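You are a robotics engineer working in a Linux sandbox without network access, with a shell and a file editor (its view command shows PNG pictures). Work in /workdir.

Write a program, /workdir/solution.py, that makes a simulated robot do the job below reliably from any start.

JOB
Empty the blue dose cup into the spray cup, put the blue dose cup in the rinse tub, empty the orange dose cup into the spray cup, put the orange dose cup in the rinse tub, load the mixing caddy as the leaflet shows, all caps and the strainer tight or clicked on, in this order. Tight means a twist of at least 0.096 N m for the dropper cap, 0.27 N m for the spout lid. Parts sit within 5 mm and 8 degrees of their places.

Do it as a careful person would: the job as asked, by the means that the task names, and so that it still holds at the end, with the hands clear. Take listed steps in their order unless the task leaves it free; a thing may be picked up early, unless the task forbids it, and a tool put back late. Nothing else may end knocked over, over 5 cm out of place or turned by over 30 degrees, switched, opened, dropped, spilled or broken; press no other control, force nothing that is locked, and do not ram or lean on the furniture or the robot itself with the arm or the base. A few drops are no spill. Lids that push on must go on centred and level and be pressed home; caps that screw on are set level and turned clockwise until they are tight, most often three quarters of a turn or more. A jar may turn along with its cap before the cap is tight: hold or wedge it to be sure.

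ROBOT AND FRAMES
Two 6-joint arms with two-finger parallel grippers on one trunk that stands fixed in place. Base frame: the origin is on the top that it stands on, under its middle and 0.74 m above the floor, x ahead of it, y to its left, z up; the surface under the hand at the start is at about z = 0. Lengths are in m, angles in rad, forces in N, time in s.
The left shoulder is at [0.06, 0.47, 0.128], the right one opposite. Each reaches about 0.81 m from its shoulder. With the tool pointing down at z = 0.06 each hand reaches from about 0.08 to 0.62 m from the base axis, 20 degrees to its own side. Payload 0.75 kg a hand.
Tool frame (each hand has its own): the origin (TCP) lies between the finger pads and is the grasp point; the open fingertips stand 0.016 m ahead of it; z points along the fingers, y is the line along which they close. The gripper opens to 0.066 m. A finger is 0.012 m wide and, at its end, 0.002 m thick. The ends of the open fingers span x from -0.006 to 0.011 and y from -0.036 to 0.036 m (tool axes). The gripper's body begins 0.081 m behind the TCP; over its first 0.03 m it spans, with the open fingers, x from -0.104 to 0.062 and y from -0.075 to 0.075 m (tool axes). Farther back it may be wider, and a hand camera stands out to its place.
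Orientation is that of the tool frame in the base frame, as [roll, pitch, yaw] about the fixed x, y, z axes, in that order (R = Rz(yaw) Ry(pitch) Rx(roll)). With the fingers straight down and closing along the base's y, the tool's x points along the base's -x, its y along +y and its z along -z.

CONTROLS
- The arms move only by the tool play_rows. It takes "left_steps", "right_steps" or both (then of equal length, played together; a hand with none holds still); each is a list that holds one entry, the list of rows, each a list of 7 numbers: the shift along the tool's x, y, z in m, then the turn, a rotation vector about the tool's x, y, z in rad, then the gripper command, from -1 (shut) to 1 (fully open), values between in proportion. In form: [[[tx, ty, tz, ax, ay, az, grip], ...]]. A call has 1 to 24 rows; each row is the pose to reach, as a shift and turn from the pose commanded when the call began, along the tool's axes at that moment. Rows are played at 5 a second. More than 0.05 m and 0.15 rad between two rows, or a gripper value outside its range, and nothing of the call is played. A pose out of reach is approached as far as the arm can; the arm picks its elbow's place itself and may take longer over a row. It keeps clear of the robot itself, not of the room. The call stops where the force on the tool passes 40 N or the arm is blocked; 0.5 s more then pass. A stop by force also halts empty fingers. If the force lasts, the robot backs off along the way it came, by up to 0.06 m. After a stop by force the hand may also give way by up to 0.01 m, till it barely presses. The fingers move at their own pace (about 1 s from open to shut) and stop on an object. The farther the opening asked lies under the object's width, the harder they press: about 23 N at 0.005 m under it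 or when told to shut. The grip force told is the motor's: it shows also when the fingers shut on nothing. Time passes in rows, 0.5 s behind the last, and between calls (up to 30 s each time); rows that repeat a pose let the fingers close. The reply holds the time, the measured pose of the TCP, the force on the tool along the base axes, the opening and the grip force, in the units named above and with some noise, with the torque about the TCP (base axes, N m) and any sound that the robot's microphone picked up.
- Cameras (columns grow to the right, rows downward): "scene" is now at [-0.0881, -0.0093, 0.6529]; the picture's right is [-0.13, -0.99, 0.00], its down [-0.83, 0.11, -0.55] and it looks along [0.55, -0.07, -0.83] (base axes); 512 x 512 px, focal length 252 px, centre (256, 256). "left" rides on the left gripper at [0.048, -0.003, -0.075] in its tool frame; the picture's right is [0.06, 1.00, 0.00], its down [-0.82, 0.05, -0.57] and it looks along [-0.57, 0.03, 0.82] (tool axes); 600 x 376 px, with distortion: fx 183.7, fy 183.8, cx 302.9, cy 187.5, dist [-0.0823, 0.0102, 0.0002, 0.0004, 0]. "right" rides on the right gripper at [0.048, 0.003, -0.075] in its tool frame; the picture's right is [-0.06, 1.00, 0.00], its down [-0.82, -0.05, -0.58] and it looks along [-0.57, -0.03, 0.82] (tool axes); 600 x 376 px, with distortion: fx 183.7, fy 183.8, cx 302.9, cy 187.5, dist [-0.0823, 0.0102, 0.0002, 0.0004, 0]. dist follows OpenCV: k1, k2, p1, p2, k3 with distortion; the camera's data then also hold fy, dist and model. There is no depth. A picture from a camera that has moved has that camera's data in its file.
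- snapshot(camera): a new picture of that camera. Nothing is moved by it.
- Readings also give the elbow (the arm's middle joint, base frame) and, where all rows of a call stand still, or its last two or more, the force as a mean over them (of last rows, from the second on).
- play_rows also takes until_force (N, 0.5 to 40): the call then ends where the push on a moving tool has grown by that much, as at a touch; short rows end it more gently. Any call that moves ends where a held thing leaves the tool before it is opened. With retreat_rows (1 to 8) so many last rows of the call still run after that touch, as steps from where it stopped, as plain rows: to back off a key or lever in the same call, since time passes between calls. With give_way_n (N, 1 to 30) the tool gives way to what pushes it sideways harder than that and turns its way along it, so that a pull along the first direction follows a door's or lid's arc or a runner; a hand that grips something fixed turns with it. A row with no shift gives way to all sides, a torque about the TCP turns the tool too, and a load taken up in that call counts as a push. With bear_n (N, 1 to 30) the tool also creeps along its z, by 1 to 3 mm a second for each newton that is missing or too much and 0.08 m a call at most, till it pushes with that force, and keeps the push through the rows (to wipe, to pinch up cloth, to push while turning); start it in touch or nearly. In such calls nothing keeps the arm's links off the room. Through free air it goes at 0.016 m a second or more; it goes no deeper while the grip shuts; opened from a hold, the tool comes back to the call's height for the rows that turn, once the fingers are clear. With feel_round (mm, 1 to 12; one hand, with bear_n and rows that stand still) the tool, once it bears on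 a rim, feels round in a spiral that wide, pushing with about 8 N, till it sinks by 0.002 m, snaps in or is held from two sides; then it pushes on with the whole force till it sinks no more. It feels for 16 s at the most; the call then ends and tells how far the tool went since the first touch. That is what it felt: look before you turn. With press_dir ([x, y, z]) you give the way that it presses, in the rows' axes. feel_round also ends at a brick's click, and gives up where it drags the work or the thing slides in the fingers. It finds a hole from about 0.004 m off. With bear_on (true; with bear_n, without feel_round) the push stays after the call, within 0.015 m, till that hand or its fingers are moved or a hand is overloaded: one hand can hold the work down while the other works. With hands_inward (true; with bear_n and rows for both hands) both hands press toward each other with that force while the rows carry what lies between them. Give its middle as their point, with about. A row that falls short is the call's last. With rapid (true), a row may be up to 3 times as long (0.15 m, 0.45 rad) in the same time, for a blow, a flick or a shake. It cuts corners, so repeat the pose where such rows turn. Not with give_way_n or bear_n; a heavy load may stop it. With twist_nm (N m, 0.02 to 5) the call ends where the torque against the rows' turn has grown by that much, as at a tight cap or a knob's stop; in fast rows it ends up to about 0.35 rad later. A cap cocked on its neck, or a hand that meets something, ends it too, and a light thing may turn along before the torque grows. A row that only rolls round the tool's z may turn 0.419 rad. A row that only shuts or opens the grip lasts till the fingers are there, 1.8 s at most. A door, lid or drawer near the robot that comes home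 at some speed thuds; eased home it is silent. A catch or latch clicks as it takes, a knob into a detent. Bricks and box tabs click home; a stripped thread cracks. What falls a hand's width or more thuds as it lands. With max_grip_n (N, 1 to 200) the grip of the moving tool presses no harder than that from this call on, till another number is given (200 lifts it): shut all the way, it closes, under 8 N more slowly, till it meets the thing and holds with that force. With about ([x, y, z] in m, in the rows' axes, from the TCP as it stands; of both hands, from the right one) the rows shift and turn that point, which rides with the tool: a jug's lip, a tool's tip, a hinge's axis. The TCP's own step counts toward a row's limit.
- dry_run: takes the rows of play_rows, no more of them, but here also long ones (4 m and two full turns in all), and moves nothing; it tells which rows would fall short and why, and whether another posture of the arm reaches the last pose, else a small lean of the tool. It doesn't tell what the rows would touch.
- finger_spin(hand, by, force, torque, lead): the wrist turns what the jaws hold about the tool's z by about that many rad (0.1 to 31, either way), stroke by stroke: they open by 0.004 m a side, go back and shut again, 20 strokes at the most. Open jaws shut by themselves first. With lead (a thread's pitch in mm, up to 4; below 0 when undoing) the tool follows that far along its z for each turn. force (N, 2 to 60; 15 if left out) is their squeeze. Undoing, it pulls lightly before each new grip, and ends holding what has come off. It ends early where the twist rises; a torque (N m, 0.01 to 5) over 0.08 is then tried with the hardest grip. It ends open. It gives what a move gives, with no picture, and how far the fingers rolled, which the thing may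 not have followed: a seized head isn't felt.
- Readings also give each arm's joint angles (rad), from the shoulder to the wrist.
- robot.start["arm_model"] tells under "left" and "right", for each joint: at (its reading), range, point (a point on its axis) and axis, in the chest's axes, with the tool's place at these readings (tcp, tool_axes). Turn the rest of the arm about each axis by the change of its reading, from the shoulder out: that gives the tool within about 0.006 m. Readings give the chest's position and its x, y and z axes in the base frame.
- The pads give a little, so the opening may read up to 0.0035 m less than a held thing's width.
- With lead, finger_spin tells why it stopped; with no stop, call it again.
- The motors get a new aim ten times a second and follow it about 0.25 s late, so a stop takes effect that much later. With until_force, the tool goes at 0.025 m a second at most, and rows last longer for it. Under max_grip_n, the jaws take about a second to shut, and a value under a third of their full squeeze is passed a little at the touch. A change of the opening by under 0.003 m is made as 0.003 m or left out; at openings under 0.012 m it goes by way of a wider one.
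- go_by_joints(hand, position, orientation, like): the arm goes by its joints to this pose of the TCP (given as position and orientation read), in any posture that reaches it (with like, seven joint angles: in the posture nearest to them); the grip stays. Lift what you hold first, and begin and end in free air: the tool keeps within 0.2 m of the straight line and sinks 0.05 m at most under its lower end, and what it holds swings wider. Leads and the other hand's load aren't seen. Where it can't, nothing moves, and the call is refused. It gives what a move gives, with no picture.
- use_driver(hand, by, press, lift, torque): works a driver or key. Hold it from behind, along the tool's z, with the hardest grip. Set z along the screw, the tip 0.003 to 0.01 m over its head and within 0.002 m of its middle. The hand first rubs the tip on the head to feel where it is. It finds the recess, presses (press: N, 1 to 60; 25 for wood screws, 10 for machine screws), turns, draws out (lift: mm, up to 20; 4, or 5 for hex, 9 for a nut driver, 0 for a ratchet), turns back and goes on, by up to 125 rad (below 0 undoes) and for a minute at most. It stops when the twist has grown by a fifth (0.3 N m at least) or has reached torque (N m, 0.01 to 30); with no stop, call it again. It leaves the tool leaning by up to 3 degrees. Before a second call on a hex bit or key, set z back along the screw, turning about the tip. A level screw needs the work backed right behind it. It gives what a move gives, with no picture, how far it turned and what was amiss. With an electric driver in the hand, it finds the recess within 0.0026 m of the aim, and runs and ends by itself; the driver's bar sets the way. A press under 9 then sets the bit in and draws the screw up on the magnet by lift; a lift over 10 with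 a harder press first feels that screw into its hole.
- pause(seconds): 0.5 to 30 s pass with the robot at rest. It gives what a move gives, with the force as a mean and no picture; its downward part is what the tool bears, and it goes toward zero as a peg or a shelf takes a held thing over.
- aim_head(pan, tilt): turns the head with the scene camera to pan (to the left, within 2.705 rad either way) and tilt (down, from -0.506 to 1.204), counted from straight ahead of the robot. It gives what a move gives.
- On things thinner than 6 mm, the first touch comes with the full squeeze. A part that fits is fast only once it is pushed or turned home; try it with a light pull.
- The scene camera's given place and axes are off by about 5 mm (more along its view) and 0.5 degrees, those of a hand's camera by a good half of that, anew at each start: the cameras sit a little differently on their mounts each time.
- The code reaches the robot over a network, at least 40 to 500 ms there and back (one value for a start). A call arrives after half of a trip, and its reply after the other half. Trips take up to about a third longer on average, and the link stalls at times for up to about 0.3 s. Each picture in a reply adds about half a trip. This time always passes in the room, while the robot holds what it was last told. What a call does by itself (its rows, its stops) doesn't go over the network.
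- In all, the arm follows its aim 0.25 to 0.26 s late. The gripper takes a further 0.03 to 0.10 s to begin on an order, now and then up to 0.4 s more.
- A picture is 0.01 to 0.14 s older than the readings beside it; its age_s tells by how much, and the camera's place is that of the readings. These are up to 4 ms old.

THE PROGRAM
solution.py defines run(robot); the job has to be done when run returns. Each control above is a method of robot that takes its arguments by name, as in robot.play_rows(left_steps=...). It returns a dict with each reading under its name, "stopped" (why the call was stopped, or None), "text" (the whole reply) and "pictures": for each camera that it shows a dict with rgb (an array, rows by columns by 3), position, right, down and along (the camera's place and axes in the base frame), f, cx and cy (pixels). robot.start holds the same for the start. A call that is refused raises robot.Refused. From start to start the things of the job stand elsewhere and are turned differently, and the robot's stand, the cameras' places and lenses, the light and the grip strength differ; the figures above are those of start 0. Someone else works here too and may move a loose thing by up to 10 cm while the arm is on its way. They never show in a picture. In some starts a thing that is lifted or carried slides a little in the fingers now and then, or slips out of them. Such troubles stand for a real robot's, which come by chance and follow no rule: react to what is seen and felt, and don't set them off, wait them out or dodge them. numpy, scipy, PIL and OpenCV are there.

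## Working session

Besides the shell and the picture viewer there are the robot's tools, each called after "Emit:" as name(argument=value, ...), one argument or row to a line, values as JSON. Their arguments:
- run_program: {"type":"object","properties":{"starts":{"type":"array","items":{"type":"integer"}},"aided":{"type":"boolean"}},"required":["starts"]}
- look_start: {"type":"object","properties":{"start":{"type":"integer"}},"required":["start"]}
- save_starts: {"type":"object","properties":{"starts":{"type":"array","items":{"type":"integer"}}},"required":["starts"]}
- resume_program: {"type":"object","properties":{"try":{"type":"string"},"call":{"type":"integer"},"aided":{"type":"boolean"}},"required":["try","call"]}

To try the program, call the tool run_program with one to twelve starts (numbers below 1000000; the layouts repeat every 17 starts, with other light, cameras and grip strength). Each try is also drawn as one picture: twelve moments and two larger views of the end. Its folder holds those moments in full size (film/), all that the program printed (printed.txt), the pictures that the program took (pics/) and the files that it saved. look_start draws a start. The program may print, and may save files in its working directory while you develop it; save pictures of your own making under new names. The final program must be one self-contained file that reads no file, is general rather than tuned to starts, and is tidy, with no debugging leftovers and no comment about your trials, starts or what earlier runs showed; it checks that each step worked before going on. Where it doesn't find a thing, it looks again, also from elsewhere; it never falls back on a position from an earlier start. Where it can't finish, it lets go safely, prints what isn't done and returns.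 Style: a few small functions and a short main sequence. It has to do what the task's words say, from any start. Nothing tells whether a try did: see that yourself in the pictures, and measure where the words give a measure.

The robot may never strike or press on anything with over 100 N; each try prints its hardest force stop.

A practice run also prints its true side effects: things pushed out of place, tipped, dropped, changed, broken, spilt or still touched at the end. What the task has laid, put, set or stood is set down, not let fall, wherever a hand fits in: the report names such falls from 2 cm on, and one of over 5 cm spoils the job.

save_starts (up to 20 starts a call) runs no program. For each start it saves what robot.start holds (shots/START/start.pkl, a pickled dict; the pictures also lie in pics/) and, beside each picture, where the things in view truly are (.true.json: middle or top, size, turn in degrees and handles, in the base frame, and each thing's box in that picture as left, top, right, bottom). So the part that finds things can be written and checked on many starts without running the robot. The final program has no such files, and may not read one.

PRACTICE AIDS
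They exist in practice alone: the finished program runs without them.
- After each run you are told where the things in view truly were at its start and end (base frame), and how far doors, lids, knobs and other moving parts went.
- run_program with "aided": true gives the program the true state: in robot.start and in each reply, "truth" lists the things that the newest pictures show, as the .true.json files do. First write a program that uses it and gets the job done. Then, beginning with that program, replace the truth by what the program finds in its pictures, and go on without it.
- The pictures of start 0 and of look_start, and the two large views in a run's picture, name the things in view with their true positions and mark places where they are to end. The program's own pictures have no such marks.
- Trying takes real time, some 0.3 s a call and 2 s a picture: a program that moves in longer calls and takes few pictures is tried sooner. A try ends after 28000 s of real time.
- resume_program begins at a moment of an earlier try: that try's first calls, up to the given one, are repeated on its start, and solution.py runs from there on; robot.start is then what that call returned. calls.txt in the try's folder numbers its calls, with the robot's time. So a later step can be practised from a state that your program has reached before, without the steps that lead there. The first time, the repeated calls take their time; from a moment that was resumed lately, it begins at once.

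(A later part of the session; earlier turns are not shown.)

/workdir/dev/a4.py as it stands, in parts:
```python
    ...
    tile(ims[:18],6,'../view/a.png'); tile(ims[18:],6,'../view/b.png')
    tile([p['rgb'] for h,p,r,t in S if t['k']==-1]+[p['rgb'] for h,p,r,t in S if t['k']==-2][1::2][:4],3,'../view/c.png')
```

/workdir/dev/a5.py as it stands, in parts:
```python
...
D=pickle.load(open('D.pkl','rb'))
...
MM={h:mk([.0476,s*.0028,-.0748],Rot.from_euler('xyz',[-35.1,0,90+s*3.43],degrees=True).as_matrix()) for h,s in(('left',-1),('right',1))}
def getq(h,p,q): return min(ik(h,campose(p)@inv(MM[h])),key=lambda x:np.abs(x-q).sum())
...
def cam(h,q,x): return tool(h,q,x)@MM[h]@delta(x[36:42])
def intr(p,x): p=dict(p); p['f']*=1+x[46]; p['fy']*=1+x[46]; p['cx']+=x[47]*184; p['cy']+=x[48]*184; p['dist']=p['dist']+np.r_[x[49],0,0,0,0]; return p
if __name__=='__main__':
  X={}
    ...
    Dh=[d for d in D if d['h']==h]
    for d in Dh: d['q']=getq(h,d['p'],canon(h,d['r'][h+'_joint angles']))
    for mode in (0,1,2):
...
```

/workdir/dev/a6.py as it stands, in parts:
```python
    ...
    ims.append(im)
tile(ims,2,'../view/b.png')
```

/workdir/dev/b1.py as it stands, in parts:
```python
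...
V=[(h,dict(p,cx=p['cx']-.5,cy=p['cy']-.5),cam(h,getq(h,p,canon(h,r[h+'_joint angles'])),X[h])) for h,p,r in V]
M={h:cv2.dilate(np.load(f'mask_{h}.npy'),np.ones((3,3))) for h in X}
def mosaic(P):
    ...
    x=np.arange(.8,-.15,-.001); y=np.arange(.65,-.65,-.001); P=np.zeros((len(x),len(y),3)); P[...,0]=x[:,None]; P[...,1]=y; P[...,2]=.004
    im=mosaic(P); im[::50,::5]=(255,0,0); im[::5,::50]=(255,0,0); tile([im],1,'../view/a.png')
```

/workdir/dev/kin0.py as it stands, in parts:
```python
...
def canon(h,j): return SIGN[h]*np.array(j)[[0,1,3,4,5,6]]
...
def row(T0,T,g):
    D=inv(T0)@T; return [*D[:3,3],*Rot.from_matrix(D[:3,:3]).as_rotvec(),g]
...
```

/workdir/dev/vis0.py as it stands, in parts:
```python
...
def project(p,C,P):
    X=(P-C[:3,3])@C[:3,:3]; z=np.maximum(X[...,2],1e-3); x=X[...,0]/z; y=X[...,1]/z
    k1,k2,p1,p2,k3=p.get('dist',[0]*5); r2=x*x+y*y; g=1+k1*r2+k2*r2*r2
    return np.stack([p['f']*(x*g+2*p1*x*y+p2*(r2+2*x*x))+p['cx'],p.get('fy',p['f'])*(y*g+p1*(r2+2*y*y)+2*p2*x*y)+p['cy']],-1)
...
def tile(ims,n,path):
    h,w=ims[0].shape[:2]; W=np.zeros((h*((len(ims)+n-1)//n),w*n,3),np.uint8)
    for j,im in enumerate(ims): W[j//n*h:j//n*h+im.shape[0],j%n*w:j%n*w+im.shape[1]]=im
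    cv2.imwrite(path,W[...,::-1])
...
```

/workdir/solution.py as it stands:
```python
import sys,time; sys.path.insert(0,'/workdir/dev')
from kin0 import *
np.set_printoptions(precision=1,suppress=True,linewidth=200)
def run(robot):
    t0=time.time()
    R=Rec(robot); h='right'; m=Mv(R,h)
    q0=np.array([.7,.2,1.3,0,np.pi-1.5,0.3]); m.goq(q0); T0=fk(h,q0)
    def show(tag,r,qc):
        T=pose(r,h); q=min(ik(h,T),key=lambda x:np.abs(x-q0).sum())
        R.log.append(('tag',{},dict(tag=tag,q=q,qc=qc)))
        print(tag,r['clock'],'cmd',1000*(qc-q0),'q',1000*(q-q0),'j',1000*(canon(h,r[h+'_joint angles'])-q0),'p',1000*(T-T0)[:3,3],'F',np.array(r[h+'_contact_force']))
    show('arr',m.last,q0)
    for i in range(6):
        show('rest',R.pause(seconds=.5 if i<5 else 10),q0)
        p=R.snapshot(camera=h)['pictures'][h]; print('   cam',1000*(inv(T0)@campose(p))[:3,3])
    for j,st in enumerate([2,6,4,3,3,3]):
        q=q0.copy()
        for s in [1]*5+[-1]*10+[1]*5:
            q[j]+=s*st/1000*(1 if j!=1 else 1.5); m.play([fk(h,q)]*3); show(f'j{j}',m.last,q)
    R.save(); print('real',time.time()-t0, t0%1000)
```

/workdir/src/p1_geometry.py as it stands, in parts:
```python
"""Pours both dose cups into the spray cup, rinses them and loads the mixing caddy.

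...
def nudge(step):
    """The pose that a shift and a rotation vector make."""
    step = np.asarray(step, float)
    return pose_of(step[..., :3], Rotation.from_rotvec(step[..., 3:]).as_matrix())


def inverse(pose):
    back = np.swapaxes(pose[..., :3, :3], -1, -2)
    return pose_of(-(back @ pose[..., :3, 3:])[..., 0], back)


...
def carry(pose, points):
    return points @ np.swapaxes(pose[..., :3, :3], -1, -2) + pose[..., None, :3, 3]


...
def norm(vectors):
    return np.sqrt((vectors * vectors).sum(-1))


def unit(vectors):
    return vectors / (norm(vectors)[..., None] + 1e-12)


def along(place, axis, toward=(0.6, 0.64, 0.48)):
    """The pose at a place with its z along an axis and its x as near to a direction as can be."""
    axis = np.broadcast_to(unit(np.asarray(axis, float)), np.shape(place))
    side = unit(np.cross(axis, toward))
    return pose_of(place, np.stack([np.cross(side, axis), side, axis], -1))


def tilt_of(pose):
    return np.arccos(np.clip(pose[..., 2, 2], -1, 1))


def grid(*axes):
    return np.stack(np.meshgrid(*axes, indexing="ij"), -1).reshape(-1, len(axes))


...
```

View /workdir/view/a.png

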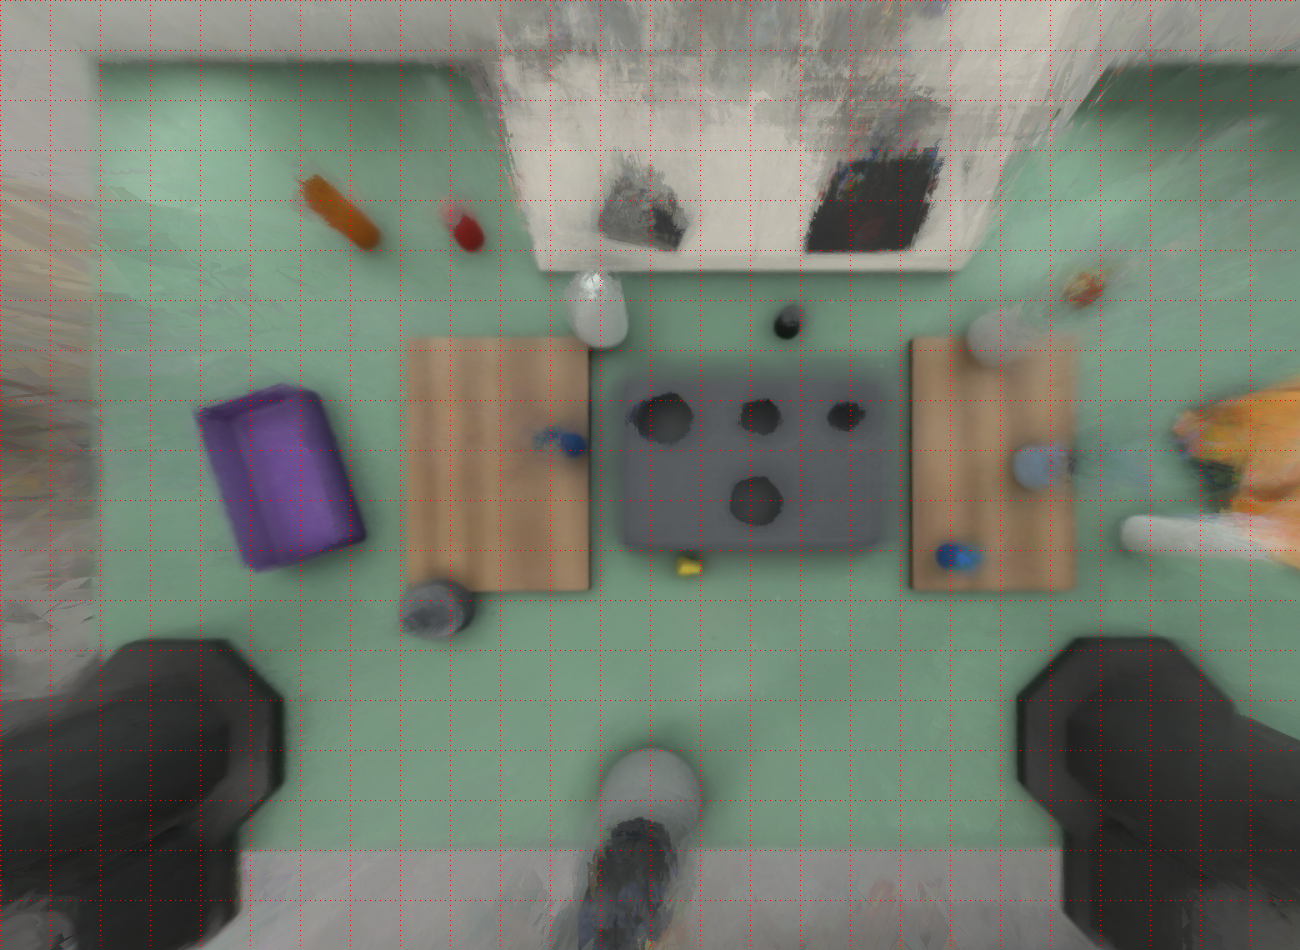

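```bash
cd /workdir; cat > src/p2_shapes.py <<'E'


# ---------------------------------------------------------------- shapes

TABLE, WOOD, BLACK, SLATE, WHITE, ORANGE, BLUE, SKY, YELLOW, RED, PURPLE, CLEAR, OTHER = range(13)
EDGE = np.dtype([("point", float, 3), ("tangent", float, 3), ("outward", float, 3),
                 ("inner", int), ("outer", int), ("level", bool)])


def edges(point, tangent, outward, inner, outer, level=False):
    """Points of an outline with the colours on both sides; those on a liquid's surface are marked level."""
    found = np.zeros(len(point), EDGE)
    for field, value in zip(EDGE.names, (point, tangent, outward, inner, outer, level)):
        found[field] = value
    return found


def circle(count):
    angle = np.arange(count) * 2 * np.pi / count
    return np.stack([np.cos(angle), np.sin(angle), 0 * angle], -1)


class Lathe:
    """A round shape with its foot at z = 0.

    The profile runs up the outside as (radius, height, rounding, colour from here on), in mm.
    """

    def __init__(self, *profile):
        corners = np.array([row[:2] for row in profile], float) * MM
        rings = [(*corners[0], profile[0][3], False)]
        for i, (_, _, rounding, colour) in enumerate(profile[1:-1], 1):
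            before, after = unit(corners[i] - corners[i - 1]), unit(corners[i + 1] - corners[i])
            marked = colour != rings[-1][2] or (before @ after < 0.7 and rounding < 2)
            if rounding:
                start, end = corners[i] - rounding * MM * before, corners[i] + rounding * MM * after
                middle = 0.2 * (start + end) + 0.6 * corners[i]
                rings += [(*start, rings[-1][2], False), (*middle, colour, marked), (*end, colour, False)]
            else:
                rings.append((*corners[i], colour, marked))
        rings.append((*corners[-1], OTHER, False))
        self.r, self.z, self.colours, self.marked = map(np.array, zip(*rings))
        self.radius, self.height = self.r.max(), self.z.max()
        self.middle, self.reach = UP * self.height / 2, np.hypot(self.radius, self.height / 2)
        self.skin = (self.r[:, None, None] * circle(16) + self.z[:, None, None] * UP).reshape(-1, 3)
        self.field = self.distance_map(np.ones(len(self.r), bool))
        self.opaque_field = self.distance_map(np.roll(self.colours, 1) != CLEAR)

    CELL, BORDER = 0.25 * MM, 0.05

    def distance_map(self, chosen):
        r, z = self.r[chosen], self.z[chosen]
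        cells = np.stack([np.r_[0, r, 0], np.r_[z[0], z, z[-1]] + self.BORDER], -1) / self.CELL
        size = (np.array([self.height + 2 * self.BORDER, self.radius + self.BORDER]) / self.CELL).astype(int)
        solid = cv2.fillPoly(np.zeros(size, np.uint8), [cells.round().astype(np.int32)], 1)
        return self.CELL * (cv2.distanceTransform(1 - solid, cv2.DIST_L2, 5) - cv2.distanceTransform(solid, cv2.DIST_L2, 5))

    def distance(self, points, opaque=False):
        field = self.opaque_field if opaque else self.field
        rows = np.clip((points[..., 2] + self.BORDER) / self.CELL + 0.5, 0, field.shape[0] - 1)
        columns = np.minimum(norm(points[..., :2]) / self.CELL + 0.5, field.shape[1] - 1)
        return field[rows.astype(int), columns.astype(int)]

    def outline(self, eye):
        """Rims, creases and side lines as an eye sees them, the hidden ones included."""
        step = unit(np.stack([np.diff(self.r), np.diff(self.z)], -1))
        radial = circle(48)
        points = self.r[:, None, None] * radial + self.z[:, None, None] * UP
        runs = step[:, :1, None] * radial + step[:, 1:, None] * UP
        normals = step[:, 1:, None] * radial - step[:, :1, None] * UP
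        facing = (normals * (eye - points[:-1])).sum(-1) > 0
        convex = step[:-1, 0] * step[1:, 1] - step[:-1, 1] * step[1:, 0] > -1e-6
        below, above = facing[:-1], facing[1:]
        i, k = np.nonzero(((below != above) & convex[:, None]) | (below & above & self.marked[1:-1, None]))
        from_below = below[i, k]
        rims = edges(points[i + 1, k], np.cross(UP, radial[k]), np.where(from_below[:, None], runs[i, k], -runs[i + 1, k]),
                     self.colours[i + ~from_below], np.where(from_below & above[i, k], self.colours[i + 1], OTHER),
                     (self.colours[i] != CLEAR) & (self.colours[i + 1] == CLEAR))
        return np.concatenate([rims, self.side_lines(eye, step)])

    def side_lines(self, eye, step):
        way = np.r_[0, np.cumsum(np.hypot(np.diff(self.r), np.diff(self.z)))]
        spots = np.arange(MM, way[-1], min(self.radius / 8, 3 * MM))
        band = np.searchsorted(way, spots) - 1
        r, z, (dr, dz) = np.interp(spots, way, self.r), np.interp(spots, way, self.z), step[band].T
        cosine = (r + dr * (eye[2] - z) / np.maximum(dz, 1e-6)) / (norm(eye[:2]) + 1e-9)
        seen = np.tile(np.nonzero((dz > 0.3) & (np.abs(cosine) < 0.97))[0], 2)
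        angle = np.arctan2(eye[1], eye[0]) + np.arccos(cosine[seen]) * np.repeat([1, -1], len(seen) // 2)
        radial = np.stack([np.cos(angle), np.sin(angle), 0 * angle], -1)
        r, z, dr, dz = (value[seen, None] for value in (r, z, dr, dz))
        return edges(r * radial + z * UP, dr * radial + dz * UP, dz * radial - dr * UP, self.colours[band[seen]], OTHER)


class Block:
    """A shape between two level rectangles, each given as (z, x from, x to, y from, y to) in mm."""

    def __init__(self, low, high, top=BLACK, side=BLACK, holes=(), spacing=15):
        self.corners = MM * np.array([[(x0, y0, z), (x1, y0, z), (x1, y1, z), (x0, y1, z)] for z, x0, x1, y0, y1 in (low, high)])
        points = self.corners.reshape(-1, 3)
        self.planes = np.unique(ConvexHull(points).equations.round(6) + 0.0, axis=0)
        self.middle, self.height = points.mean(0), high[0] * MM
        self.reach = norm(points - self.middle).max()
        self.top, self.side, self.holes = top, side, holes
        self.skin = self.surface_points(spacing * MM)

    def surface_points(self, spacing):
        size = np.ptp(self.corners.reshape(-1, 3), axis=0)
        shares = grid(*(np.linspace(0, 1, int(length / spacing) + 2) for length in size))
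        shares = shares[(shares % 1 == 0).any(-1)]
        low, high = ((1 - shares) * level[0] + shares * level[2] for level in self.corners)
        return low + shares[:, 2:] * (high - low)

    def distance(self, points, opaque=False):
        distance = (points @ self.planes[:, :3].T + self.planes[:, 3]).max(-1)
        for x, y, radius, floor in self.holes:
            distance = np.maximum(distance, np.minimum(radius - norm(points[..., :2] - (x, y)), points[..., 2] - floor))
        return distance

    def outline(self, eye):
        found = []
        for i in range(4):
            (low_from, high_from), (low_to, high_to) = self.corners[:, i], self.corners[:, (i + 1) % 4]
            tangent = unit(low_to - low_from)
            slope = unit(np.cross(np.cross(tangent, high_from - low_from), tangent))
            facing = np.cross(tangent, slope) @ (eye - low_from) > 0
            lines = [(high_from, high_to, np.cross(tangent, UP), self.top, self.side if facing else OTHER)]
            for start, end, outward, inner, outer in lines + [(low_from, low_to, -slope, self.side, OTHER)] * bool(facing):
                points = np.linspace(start, end, int(norm(end - start) / (6 * MM)) + 2)[1:-1]
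                found.append(edges(points, tangent, outward, inner, outer))
        for x, y, radius, _ in self.holes:
            radial = circle(32)
            found.append(edges((x, y, self.height) + radius * radial, np.cross(UP, radial), -radial, self.top, self.side))
        return np.concatenate(found)


def slab(length, width, height, top, side, holes=()):
    rectangle = (-length / 2, length / 2, -width / 2, width / 2)
    return Block((0, *rectangle), (height, *rectangle), top, side, holes)
E
cat > src/p2b_things.py <<'E'


def dose_cup(colour):
    return Lathe((0, 0, 0, colour), (13, 0, 0.5, colour), (17.5, 44, 0, colour), (0, 44, 0, colour))


def bottle(radius, shoulder, neck_foot, neck_radius, collar_top, height, colour, collar, *labels):
    return Lathe((0, 0, 0, colour), (radius, 0, 2.5, colour), *((radius, z, 0, band) for z, band in labels),
                 (radius, shoulder, 3, colour), (neck_radius, neck_foot, 0, collar), (neck_radius, collar_top, 0, colour),
                 (neck_radius, height, 0.3, colour), (0, height, 0, colour))


def cap(radius, height, colour):
    return Lathe((0, 0, 0, colour), (radius, 0, 0.3, colour), (radius, height, 1, colour), (0, height, 0, colour))


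HOLES = {"reducer": (0.038, 0.080, 0.0265, 0.006), "gloss": (0.038, -0.005, 0.022, 0.006),
         "paint": (0.038, -0.080, 0.019, 0.006), "spray cup": (-0.038, 0.0, 0.027, 0.006)}
FLATS = {
    "caddy": slab(160, 250, 32, SLATE, BLACK, tuple(HOLES.values())),
    "cup board": slab(250, 180, 8, WOOD, WOOD),
    "bottle board": slab(250, 160, 8, WOOD, WOOD),
    "rinse tub": slab(160, 90, 22, PURPLE, PURPLE),
    "leaflet": Block((0, 0, 190, -210, 210), (266, 130, 134, -210, 210), WHITE, WHITE),
}
PARTS = {
    "reducer": bottle(25.5, 121, 129, 11.5, 137, 148, WHITE, ORANGE, (33, BLACK), (98, WHITE)),
    "gloss": bottle(21, 92, 99, 10.5, 107, 118, SKY, BLUE, (26, BLACK), (70, SKY)),
    "paint": bottle(18, 71, 78, 9.75, 87, 97, WHITE, BLACK),
    "spray cup": Lathe((0, 0, 0, WHITE), (25, 0, 2, WHITE), (25, 43, 0, CLEAR), (26, 43.1, 0, CLEAR), (26, 82, 0, CLEAR), (0, 82, 0, CLEAR)),
    "blue dose cup": dose_cup(BLUE),
    "orange dose cup": dose_cup(ORANGE),
    "spout lid": Lathe((0, 0, 0, SLATE), (30, 0, 0.5, SLATE), (30, 14, 1, SLATE), (19, 14, 0, SLATE), (15, 20, 0, SLATE),
                       (10, 20, 0, SLATE), (10, 34, 0.3, SLATE), (6.5, 34, 0, BLACK), (0, 34, 0, BLACK)),
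    "orange cap": cap(14.5, 19, ORANGE),
    "blue cap": cap(13.5, 19, BLUE),
    "black cap": cap(12.5, 19, BLACK),
    "dust cap": cap(14, 28, RED),
    "strainer": Lathe((0, 0, 0, YELLOW), (6.25, 0, 0.5, YELLOW), (6.25, 14, 0, YELLOW), (8.5, 14, 0, YELLOW),
                      (8.5, 22, 0.3, YELLOW), (0, 22, 0, YELLOW)),
}
E
cat > dev/build.py <<'E'
"""python3 build.py -> /workdir/dev/lib.py (all parts concatenated); `final` also writes solution.py"""
import glob,sys
src=''.join(open(f).read() for f in sorted(glob.glob('/workdir/src/p*.py')))
open('/workdir/dev/lib.py','w').write(src)
if 'final' in sys.argv: open('/workdir/solution.py','w').write(src)
E
cat > dev/b2.py <<'E'
# overlays of the lathe outlines on the close-ups, with a free fit of pose and chosen profile numbers
import a5,a4,vis0,pickle,json,sys
from lib import *
from scipy.optimize import least_squares
X0=pickle.load(open('X.pkl','rb'))
M={h:cv2.dilate(np.load(f'mask_{h}.npy'),np.ones((3,3))) for h in X0}
G={}
for h,p,r,t in a4.S:
    if t['k']>=0:
        n=t['t']['name'].replace(' dropper','').replace('paint strainer','strainer')
        if n=='dropper cap': n={29:'orange cap',27:'blue cap',25:'black cap'}[round(t['t']['size'][0]*1000)]
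        G.setdefault(n,[]).append((h,dict(p,cx=p['cx']-.5,cy=p['cy']-.5),a5.cam(h,a5.getq(h,p,a5.canon(h,r[h+'_joint angles'])),X0[h]),t['t']))
def vis(shape,W,C):
    eye=(inverse(W)@C)[:3,3]; E=shape.outline(eye); t=np.linspace(.0015,.12,120)
    d=shape.distance(E['point'][:,None]+t[:,None]*unit(eye-E['point'])[:,None],True)
    return E[d.min(1)>-.0006]
def meas(h,p,C,W,E,R):
    P=carry(W,E['point']); uv=vis0.project(p,C,P); t=unit(vis0.project(p,C,carry(W,E['point']+1e-4*E['tangent']))-uv); n=t[:,::-1]*[1,-1]
    s=np.arange(-R-3,R+3.01,.25); g=(uv[:,None]+s[None,:,None]*n[:,None]); im=p['rgb'].astype(np.float32)
    prof=sum(cv2.remap(im,*np.moveaxis((g+k*t[:,None]).astype(np.float32),-1,0),cv2.INTER_CUBIC) for k in(-1,0,1))/3
    bad=cv2.remap(M[h],*np.moveaxis(g.astype(np.float32),-1,0),cv2.INTER_NEAREST,borderValue=1).any(1)
    Gd=norm(gaussian_filter1d(prof,2.4,axis=1,order=1))*4
    pk=(Gd>=np.roll(Gd,1,1))&(Gd>=np.roll(Gd,-1,1))&(np.abs(s)<=R)&(Gd>2.5)
    sc=np.minimum(Gd,15)*pk*np.exp(-.5*(s/R*1.5)**2); j=np.clip(sc.argmax(1),1,len(s)-2); i=np.arange(len(j))
    a,b,c=Gd[i,j-1],Gd[i,j],Gd[i,j+1]; off=s[j]+.125*(a-c)/(a-2*b+c-1e-9)
    return uv,n,off,(sc[i,j]>0)&~bad
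def start_pose(n,t):
    sh=PARTS[n]; best=None
    c=np.array(t['centre']); tl=np.radians(t['tilt'])
    for az in (np.arange(0,360,10)*DEG if tl else [0]):
        ax=np.array([np.sin(tl)*np.cos(az),np.sin(tl)*np.sin(az),np.cos(tl)]); W=along(c-ax*sh.height/2,ax); s=0
        for h,p,C,_ in G[n]:
            uv,nn,off,ok=meas(h,p,C,W,vis(sh,W,C),3); s+=(ok*np.exp(-off**2/4)).mean()
        if best is None or s>best[0]: best=(s,W)
    return best[1]
def fit(n,make,x0,sg):
    W0=start_pose(n,G[n][0][3]); tl=G[n][0][3]['tilt']>0; k=len(x0); x0=np.array(x0,float)
    S=np.r_[sg,.002,.002,.002 if tl else .0002,[.1 if tl else .003]*2,1e-3,([.0004]*3+[.002]*3)*3]; x=np.zeros(len(S))
    for R in(4,3,2,1.5,1.5):
        sh=make(*(x0+x[:k])); W=W0@nudge(x[k:k+6]); D=[]
        for j,(h,p,C,_) in enumerate(G[n]):
            C1=C@nudge(x[k+6+6*j:k+12+6*j]); E=vis(sh,W,C1); uv,nn,off,ok=meas(h,p,C1,W,E,R); E=E[ok]
            P=E['point']; rz=np.c_[norm(P[:,:2]),P[:,2]]
            way=np.r_[0,np.cumsum(np.hypot(np.diff(sh.r),np.diff(sh.z)))]; u=np.linspace(0,len(sh.r)-1,(len(sh.r)-1)*200+1); idx=np.arange(len(sh.r))
            q=np.c_[np.interp(u,idx,sh.r),np.interp(u,idx,sh.z)]; ui=u[norm(rz[:,None]-q).argmin(1)] if len(P) else u[:0]
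            dP=lambda s2,ui=ui,P=P,idx=idx,sh=sh:P+np.interp(ui,idx,s2.r-sh.r)[:,None]*unit(P*[1,1,0])+np.interp(ui,idx,s2.z-sh.z)[:,None]*UP
            D.append((p,C,dP,(uv+off[:,None]*nn)[ok],nn[ok]))
        Lathe.distance_map,keep=(lambda s,c:None),Lathe.distance_map
        def f(x):
            s2=make(*(x0+x[:k])); W=W0@nudge(x[k:k+6])
            return np.concatenate([((vis0.project(p,C@nudge(x[k+6+6*j:k+12+6*j]),carry(W,dP(s2)))-m)*nn).sum(1) for j,(p,C,dP,m,nn) in enumerate(D)]+[x/S*.5])
        o=least_squares(f,x,loss='cauchy',f_scale=R/4,x_scale=S,max_nfev=15); x=o.x; Lathe.distance_map=keep
    sh=make(*(x0+x[:k])); W=W0@nudge(x[k:k+6])
    print(n,(x0+x[:k]).round(2).tolist(),'res',np.median(np.abs(o.fun[:-len(x)])).round(2),'c',(carry(W,sh.middle[None])[0]-G[n][0][3]['centre']).round(4)*1000,'tilt',(tilt_of(W)/DEG).round(1))
    ims=[]
    for j,(h,p,C,_) in enumerate(G[n]):
        C1=C@nudge(x[k+6+6*j:k+12+6*j]); E=vis(sh,W,C1); uv=vis0.project(p,C1,carry(W,E['point'])); c=(uv.min(0)+uv.max(0))/2; s=400/(np.ptp(uv,axis=0).max()+12)
        A=np.array([[s,0,200-s*c[0]],[0,s,200-s*c[1]]]); im=cv2.warpAffine(p['rgb'],A,(400,400),flags=cv2.INTER_CUBIC)
        for u in uv@A[:,:2].T+A[:,2]: cv2.circle(im,tuple(int(v) for v in u.round()),1,(255,0,255),-1)
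        ims.append(im)
    return ims,W
if __name__=='__main__':
    ims=[];P={}
    def go(n,make,x0,sg=1.):
        i,W=fit(n,make,x0,np.broadcast_to(sg,len(x0))); ims.extend(i[:2] if 'cap' in n or 'dose' in n else i); P[n]=W
    for n,c in(('blue dose cup',BLUE),('orange dose cup',ORANGE)): go(n,lambda a,b,h:Lathe((0,0,0,c),(a,0,.5,c),(b,h,0,c),(0,h,0,c)),[13,17.5,44])
    for n,c,r,h in(('orange cap',ORANGE,14.5,19),('blue cap',BLUE,13.5,19),('black cap',BLACK,12.5,19),('dust cap',RED,14,28)): go(n,lambda a,b,h:Lathe((0,0,0,c),(a,0,.3,c),(b,h,1,c),(0,h,0,c)),[r,r,h])
    vis0.tile(ims,4,'../view/a.png'); ims=[]
    def bt(c,cc,l):
        return lambda r,rs,s,nf,rc,ct,rn,h,*z:Lathe((0,0,0,c),(r,0,2.5,c),*((r,zz,0,b) for zz,b in zip(z,l)),(rs,s,3,c),(rc,nf,0,cc),(rc,ct,0,c),(rn,ct+.01,0,c),(rn,h,.3,c),(0,h,0,c))
    go('reducer',bt(WHITE,ORANGE,(BLACK,WHITE)),[25.5,25.5,121,129,11.5,137,11.5,148,33,98],2)
    go('gloss',bt(SKY,BLUE,(BLACK,SKY)),[21,21,92,99,10.5,107,10.5,118,26,70],2)
    go('paint',bt(WHITE,BLACK,()),[18,18,71,78,9.75,87,9.75,97],2)
    c=SLATE; go('spout lid',lambda r,h1,r2,r3,h2,r4,h,r5:Lathe((0,0,0,c),(r,0,.5,c),(r,h1,1,c),(r2,h1,0,c),(r3,h2,0,c),(r4,h2,0,c),(r4,h,.3,c),(r5,h,0,BLACK),(0,h,0,BLACK)),[30,14,19,15,20,10,34,6.5])
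    c=YELLOW; go('strainer',lambda r,h1,r2,h:Lathe((0,0,0,c),(r,0,.5,c),(r,h1,0,c),(r2,h1,0,c),(r2,h,.3,c),(0,h,0,c)),[6.25,14,8.5,22])
    go('spray cup',lambda r,l,r2,h:Lathe((0,0,0,WHITE),(r,0,2,WHITE),(r,l,0,CLEAR),(r2,l+.1,0,CLEAR),(r2,h,0,CLEAR),(0,h,0,CLEAR)),[25,43,26,82],[1,3,.3,.3])
    vis0.tile(ims[:9],5,'../view/b.png'); vis0.tile(ims[9:],5,'../view/c.png'); pickle.dump(P,open('P0.pkl','wb'))
E
cd dev; python3 build.py; time python3 b2.py
```

```text
blue dose cup [13.88, 17.62, 43.99] res 0.14 c [ 0.5 -0.8  0.1] tilt 0.1
orange dose cup [14.06, 17.68, 44.52] res 0.14 c [0.2 1.2 0.3] tilt 0.7
orange cap [14.64, 14.74, 18.9] res 0.13 c [-0.   0.3 -0.1] tilt 0.1
blue cap [13.59, 13.75, 19.04] res 0.1 c [-0.2 -0.4  0.1] tilt 0.7
black cap [12.59, 12.69, 18.46] res 0.11 c [ 1.4  0.3 -0.3] tilt 0.1
dust cap [13.57, 13.76, 28.73] res 0.14 c [ 0.8 -0.8  0.4] tilt 0.0
reducer [25.75, 25.56, 122.28, 128.49, 11.53, 137.76, 11.67, 148.07, 30.37, 99.98] res 0.13 c [-0.3  0.1  0.1] tilt 0.2
gloss [21.31, 21.01, 92.41, 98.57, 10.5, 107.95, 10.66, 118.19, 23.4, 70.16] res 0.13 c [-1.2  0.2  0.1] tilt 0.1
paint [18.08, 18.17, 70.41, 77.34, 9.5, 86.31, 9.64, 96.83] res 0.1 c [-0.6 -0.9 -0.1] tilt 0.3
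spout lid [29.85, 17.23, 19.95, 15.91, 23.39, 9.97, 37.45, 6.57] res 0.19 c [ 0.6 -0.8  0.8] tilt 10.5
strainer [6.09, 13.46, 8.51, 22.56] res 0.14 c [0.4 0.4 1.3] tilt 80.9
spray cup [25.72, 38.52, 25.74, 82.02] res 0.25 c [-0.7 -0.9  0.7] tilt 10.8
real	0m11.732s
user	0m19.313s
sys	0m0.531s
```

View /workdir/view/c.png

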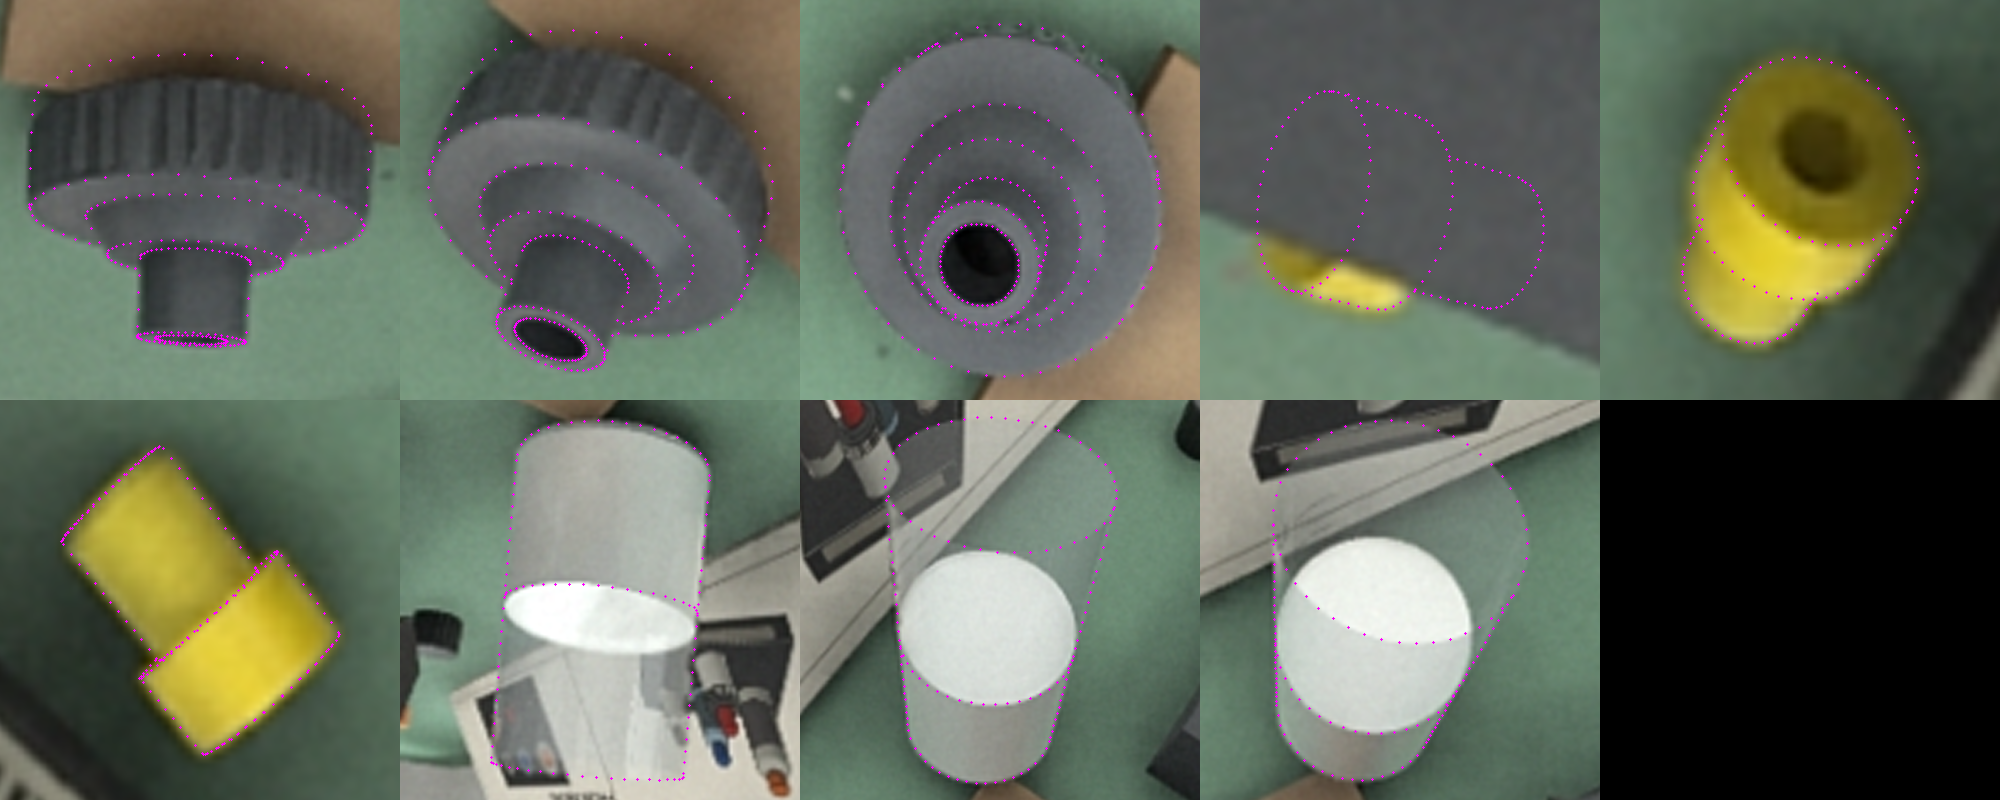

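View /workdir/view/b.png

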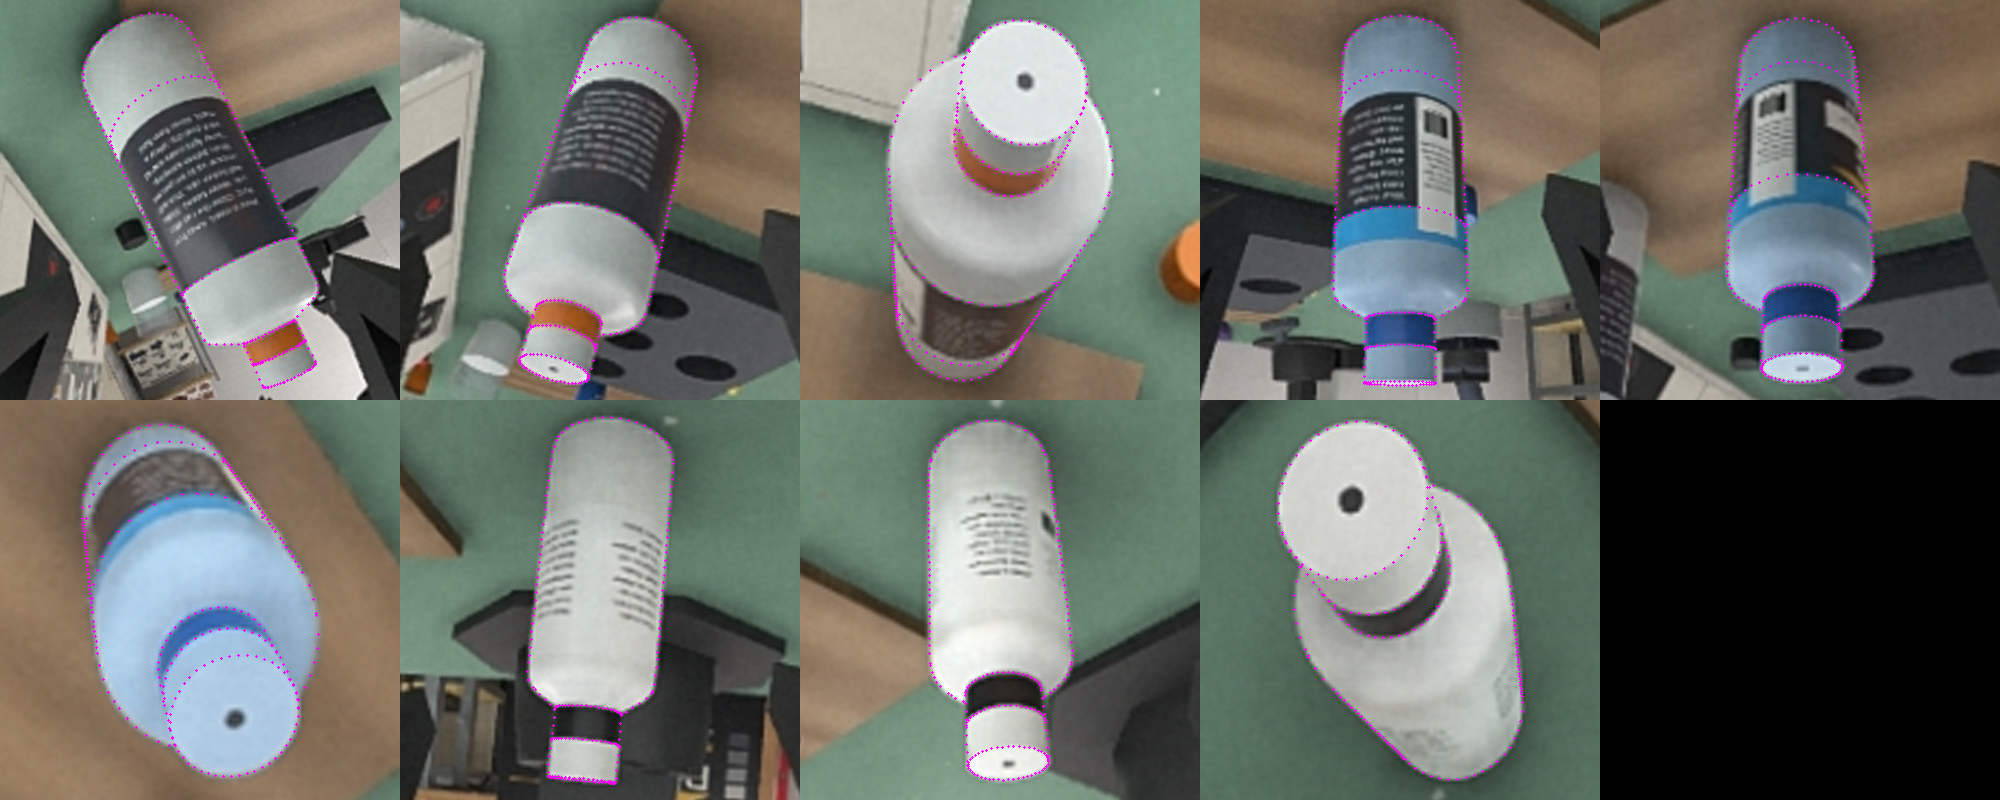

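```bash
cd /workdir; python3 - <<'E'
s=open('src/p2_shapes.py').read()
s=s.replace('''EDGE = np.dtype([("point", float, 3), ("tangent", float, 3), ("outward", float, 3),
                 ("inner", int), ("outer", int), ("level", bool)])


def edges(point, tangent, outward, inner, outer, level=False):
    """Points of an outline with the colours on both sides; those on a liquid's surface are marked level."""
    found = np.zeros(len(point), EDGE)
    for field, value in zip(EDGE.names, (point, tangent, outward, inner, outer, level)):''','''EDGE = np.dtype([("point", float, 3), ("tangent", float, 3), ("outward", float, 3), ("inner", int), ("outer", int)])


def edges(point, tangent, outward, inner, outer):
    """Points of an outline with the colours on both sides."""
    found = np.zeros(len(point), EDGE)
    for field, value in zip(EDGE.names, (point, tangent, outward, inner, outer)):''')
a=s.index('        self.field = self.distance_map(np.ones'); b=s.index('    def outline(self, eye):\n        """Rims')
s=s[:a]+'''        self.field = self.distance_map()
        self.opaque = self

    def distance_map(self):
        cells = np.stack([self.r, self.z + self.BORDER], -1) / self.CELL
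        size = (np.array([self.height + 2 * self.BORDER, self.radius + self.BORDER]) / self.CELL).astype(int)
        solid = cv2.fillPoly(np.zeros(size, np.uint8), [cells.round().astype(np.int32)], 1)
        return self.CELL * (cv2.distanceTransform(1 - solid, cv2.DIST_L2, 5) - cv2.distanceTransform(solid, cv2.DIST_L2, 5))

    def distance(self, points):
        rows = np.clip((points[..., 2] + self.BORDER) / self.CELL + 0.5, 0, self.field.shape[0] - 1)
        columns = np.minimum(norm(points[..., :2]) / self.CELL + 0.5, self.field.shape[1] - 1)
        return self.field[rows.astype(int), columns.astype(int)]

'''+s[b:]
s=s.replace('''    """

    def __init__(self, *profile):''','''    """

    CELL, BORDER = 0.25 * MM, 0.05

    def __init__(self, *profile):''')
s=s.replace('''self.colours[i + 1], OTHER),
                     (self.colours[i] != CLEAR) & (self.colours[i + 1] == CLEAR))''','''self.colours[i + 1], OTHER))''')
s=s.replace('def distance(self, points, opaque=False):','def distance(self, points):')
s=s.replace('''        self.skin = self.surface_points(spacing * MM)
''','''        self.skin = self.surface_points(spacing * MM)
        self.opaque = self
''')
s=s.replace('''class Block:''','''class ClearCup(Lathe):
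    """A cup of which mostly the white paint in it shows."""

    def __init__(self, radius, height, level):
        super().__init__((0, 0, 0, CLEAR), (radius, 0, 1, CLEAR), (radius, height, 0, CLEAR), (0, height, 0, CLEAR))
        self.opaque = Lathe((0, 0, 0, WHITE), (radius - 0.4, 0, 2, WHITE), (radius - 0.4, level, 0, WHITE), (0, level, 0, WHITE))

    def outline(self, eye):
        wall = super().outline(eye)
        return np.concatenate([self.opaque.outline(eye), wall[wall["point"][:, 2] > self.opaque.height + 0.012]])


class Block:''')
open('src/p2_shapes.py','w').write(s)
s=open('dev/b2.py').read()
s=s.replace("d=shape.distance(E['point'][:,None]+t[:,None]*unit(eye-E['point'])[:,None],True)","d=shape.opaque.distance(E['point'][:,None]+t[:,None]*unit(eye-E['point'])[:,None])").replace("lambda s,c:None","lambda s:None")
s=s.replace("148,33,98]","148,40,100]").replace("118,26,70]","118,32,70]").replace("[30,14,19,15,20,10,34,6.5])","[30,13.8,20,16,20,10,34,6.5],[1,.3,1,1,1,1,.1,1])")
s=s.replace("lambda r,l,r2,h:Lathe((0,0,0,WHITE),(r,0,2,WHITE),(r,l,0,CLEAR),(r2,l+.1,0,CLEAR),(r2,h,0,CLEAR),(0,h,0,CLEAR)),[25,43,26,82],[1,3,.3,.3])","lambda r,l:Lathe((0,0,0,WHITE),(r,0,2,WHITE),(r,l,0,WHITE),(0,l,0,WHITE)),[25.6,38.5],[1,3])")
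s=s.replace("W=along(c-ax*sh.height/2,ax)","W=along(c-ax*(sh.height/2-(.0025 if 'lid' in n else 0)),ax)")
open('dev/b2.py','w').write(s)
s=open('src/p2b_things.py').read()
a=s.index('PARTS = {')
s=s[:a].replace("(13, 0, 0.5, colour), (17.5, 44, 0, colour)","(14, 0, 0.5, colour), (17.6, 44, 0, colour)")+'''PARTS = {
    "reducer": bottle(25.6, 122.3, 128.5, 11.6, 137.7, 148, WHITE, ORANGE, (40, BLACK), (100, WHITE)),
    "gloss": bottle(21.1, 92.4, 98.5, 10.6, 107.8, 118, SKY, BLUE, (32, BLACK), (70, SKY)),
    "paint": bottle(18.1, 70.5, 77.5, 9.6, 86.5, 97, WHITE, BLACK),
    "spray cup": ClearCup(26, 82, 38.5),
    "blue dose cup": dose_cup(BLUE),
    "orange dose cup": dose_cup(ORANGE),
    "spout lid": Lathe((0, 0, 0, SLATE), (29.9, 0, 0.5, SLATE), (29.9, 13.8, 1, SLATE), (20, 13.8, 0, SLATE), (16, 20, 0, SLATE),
                       (10, 20, 0, SLATE), (10, 34, 0.3, SLATE), (6.5, 34, 0, BLACK), (0, 34, 0, BLACK)),
    "orange cap": cap(14.65, 19, ORANGE),
    "blue cap": cap(13.65, 19, BLUE),
    "black cap": cap(12.65, 19, BLACK),
    "dust cap": cap(13.7, 28.3, RED),
    "strainer": Lathe((0, 0, 0, YELLOW), (6.1, 0, 0.5, YELLOW), (6.1, 13.3, 0, YELLOW), (8.5, 13.3, 0, YELLOW),
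                      (8.5, 22.3, 0.3, YELLOW), (0, 22.3, 0, YELLOW)),
}
'''
open('src/p2b_things.py','w').write(s)
E
cd dev; python3 build.py; python3 b2.py | tail -6; python3 -c "
import cv2
a=cv2.imread('../view/c.png'); cv2.imwrite('../view/c.png',cv2.resize(a,None,fx=.6,fy=.6,interpolation=cv2.INTER_AREA))"
```

```text
reducer [25.71, 25.53, 122.34, 128.59, 11.52, 137.84, 11.65, 148.15, 39.83, 100.1] res 0.12 c [-0.6 -0.   0.1] tilt 0.1
gloss [21.31, 21.01, 92.41, 98.58, 10.51, 107.95, 10.66, 118.19, 31.54, 70.16] res 0.13 c [-1.2  0.2  0.1] tilt 0.1
paint [18.08, 18.17, 70.41, 77.34, 9.5, 86.31, 9.64, 96.83] res 0.1 c [-0.6 -0.9 -0.1] tilt 0.3
spout lid [29.92, 13.77, 20.02, 15.95, 19.93, 10.0, 34.0, 6.59] res 0.19 c [ 0.4 -0.8  2.4] tilt 10.6
strainer [6.07, 13.44, 8.5, 22.54] res 0.14 c [0.1 0.5 1.4] tilt 81.0
spray cup [25.86, 39.03] res 0.23 c [ -3.1   2.1 -21.1] tilt 11.0
```

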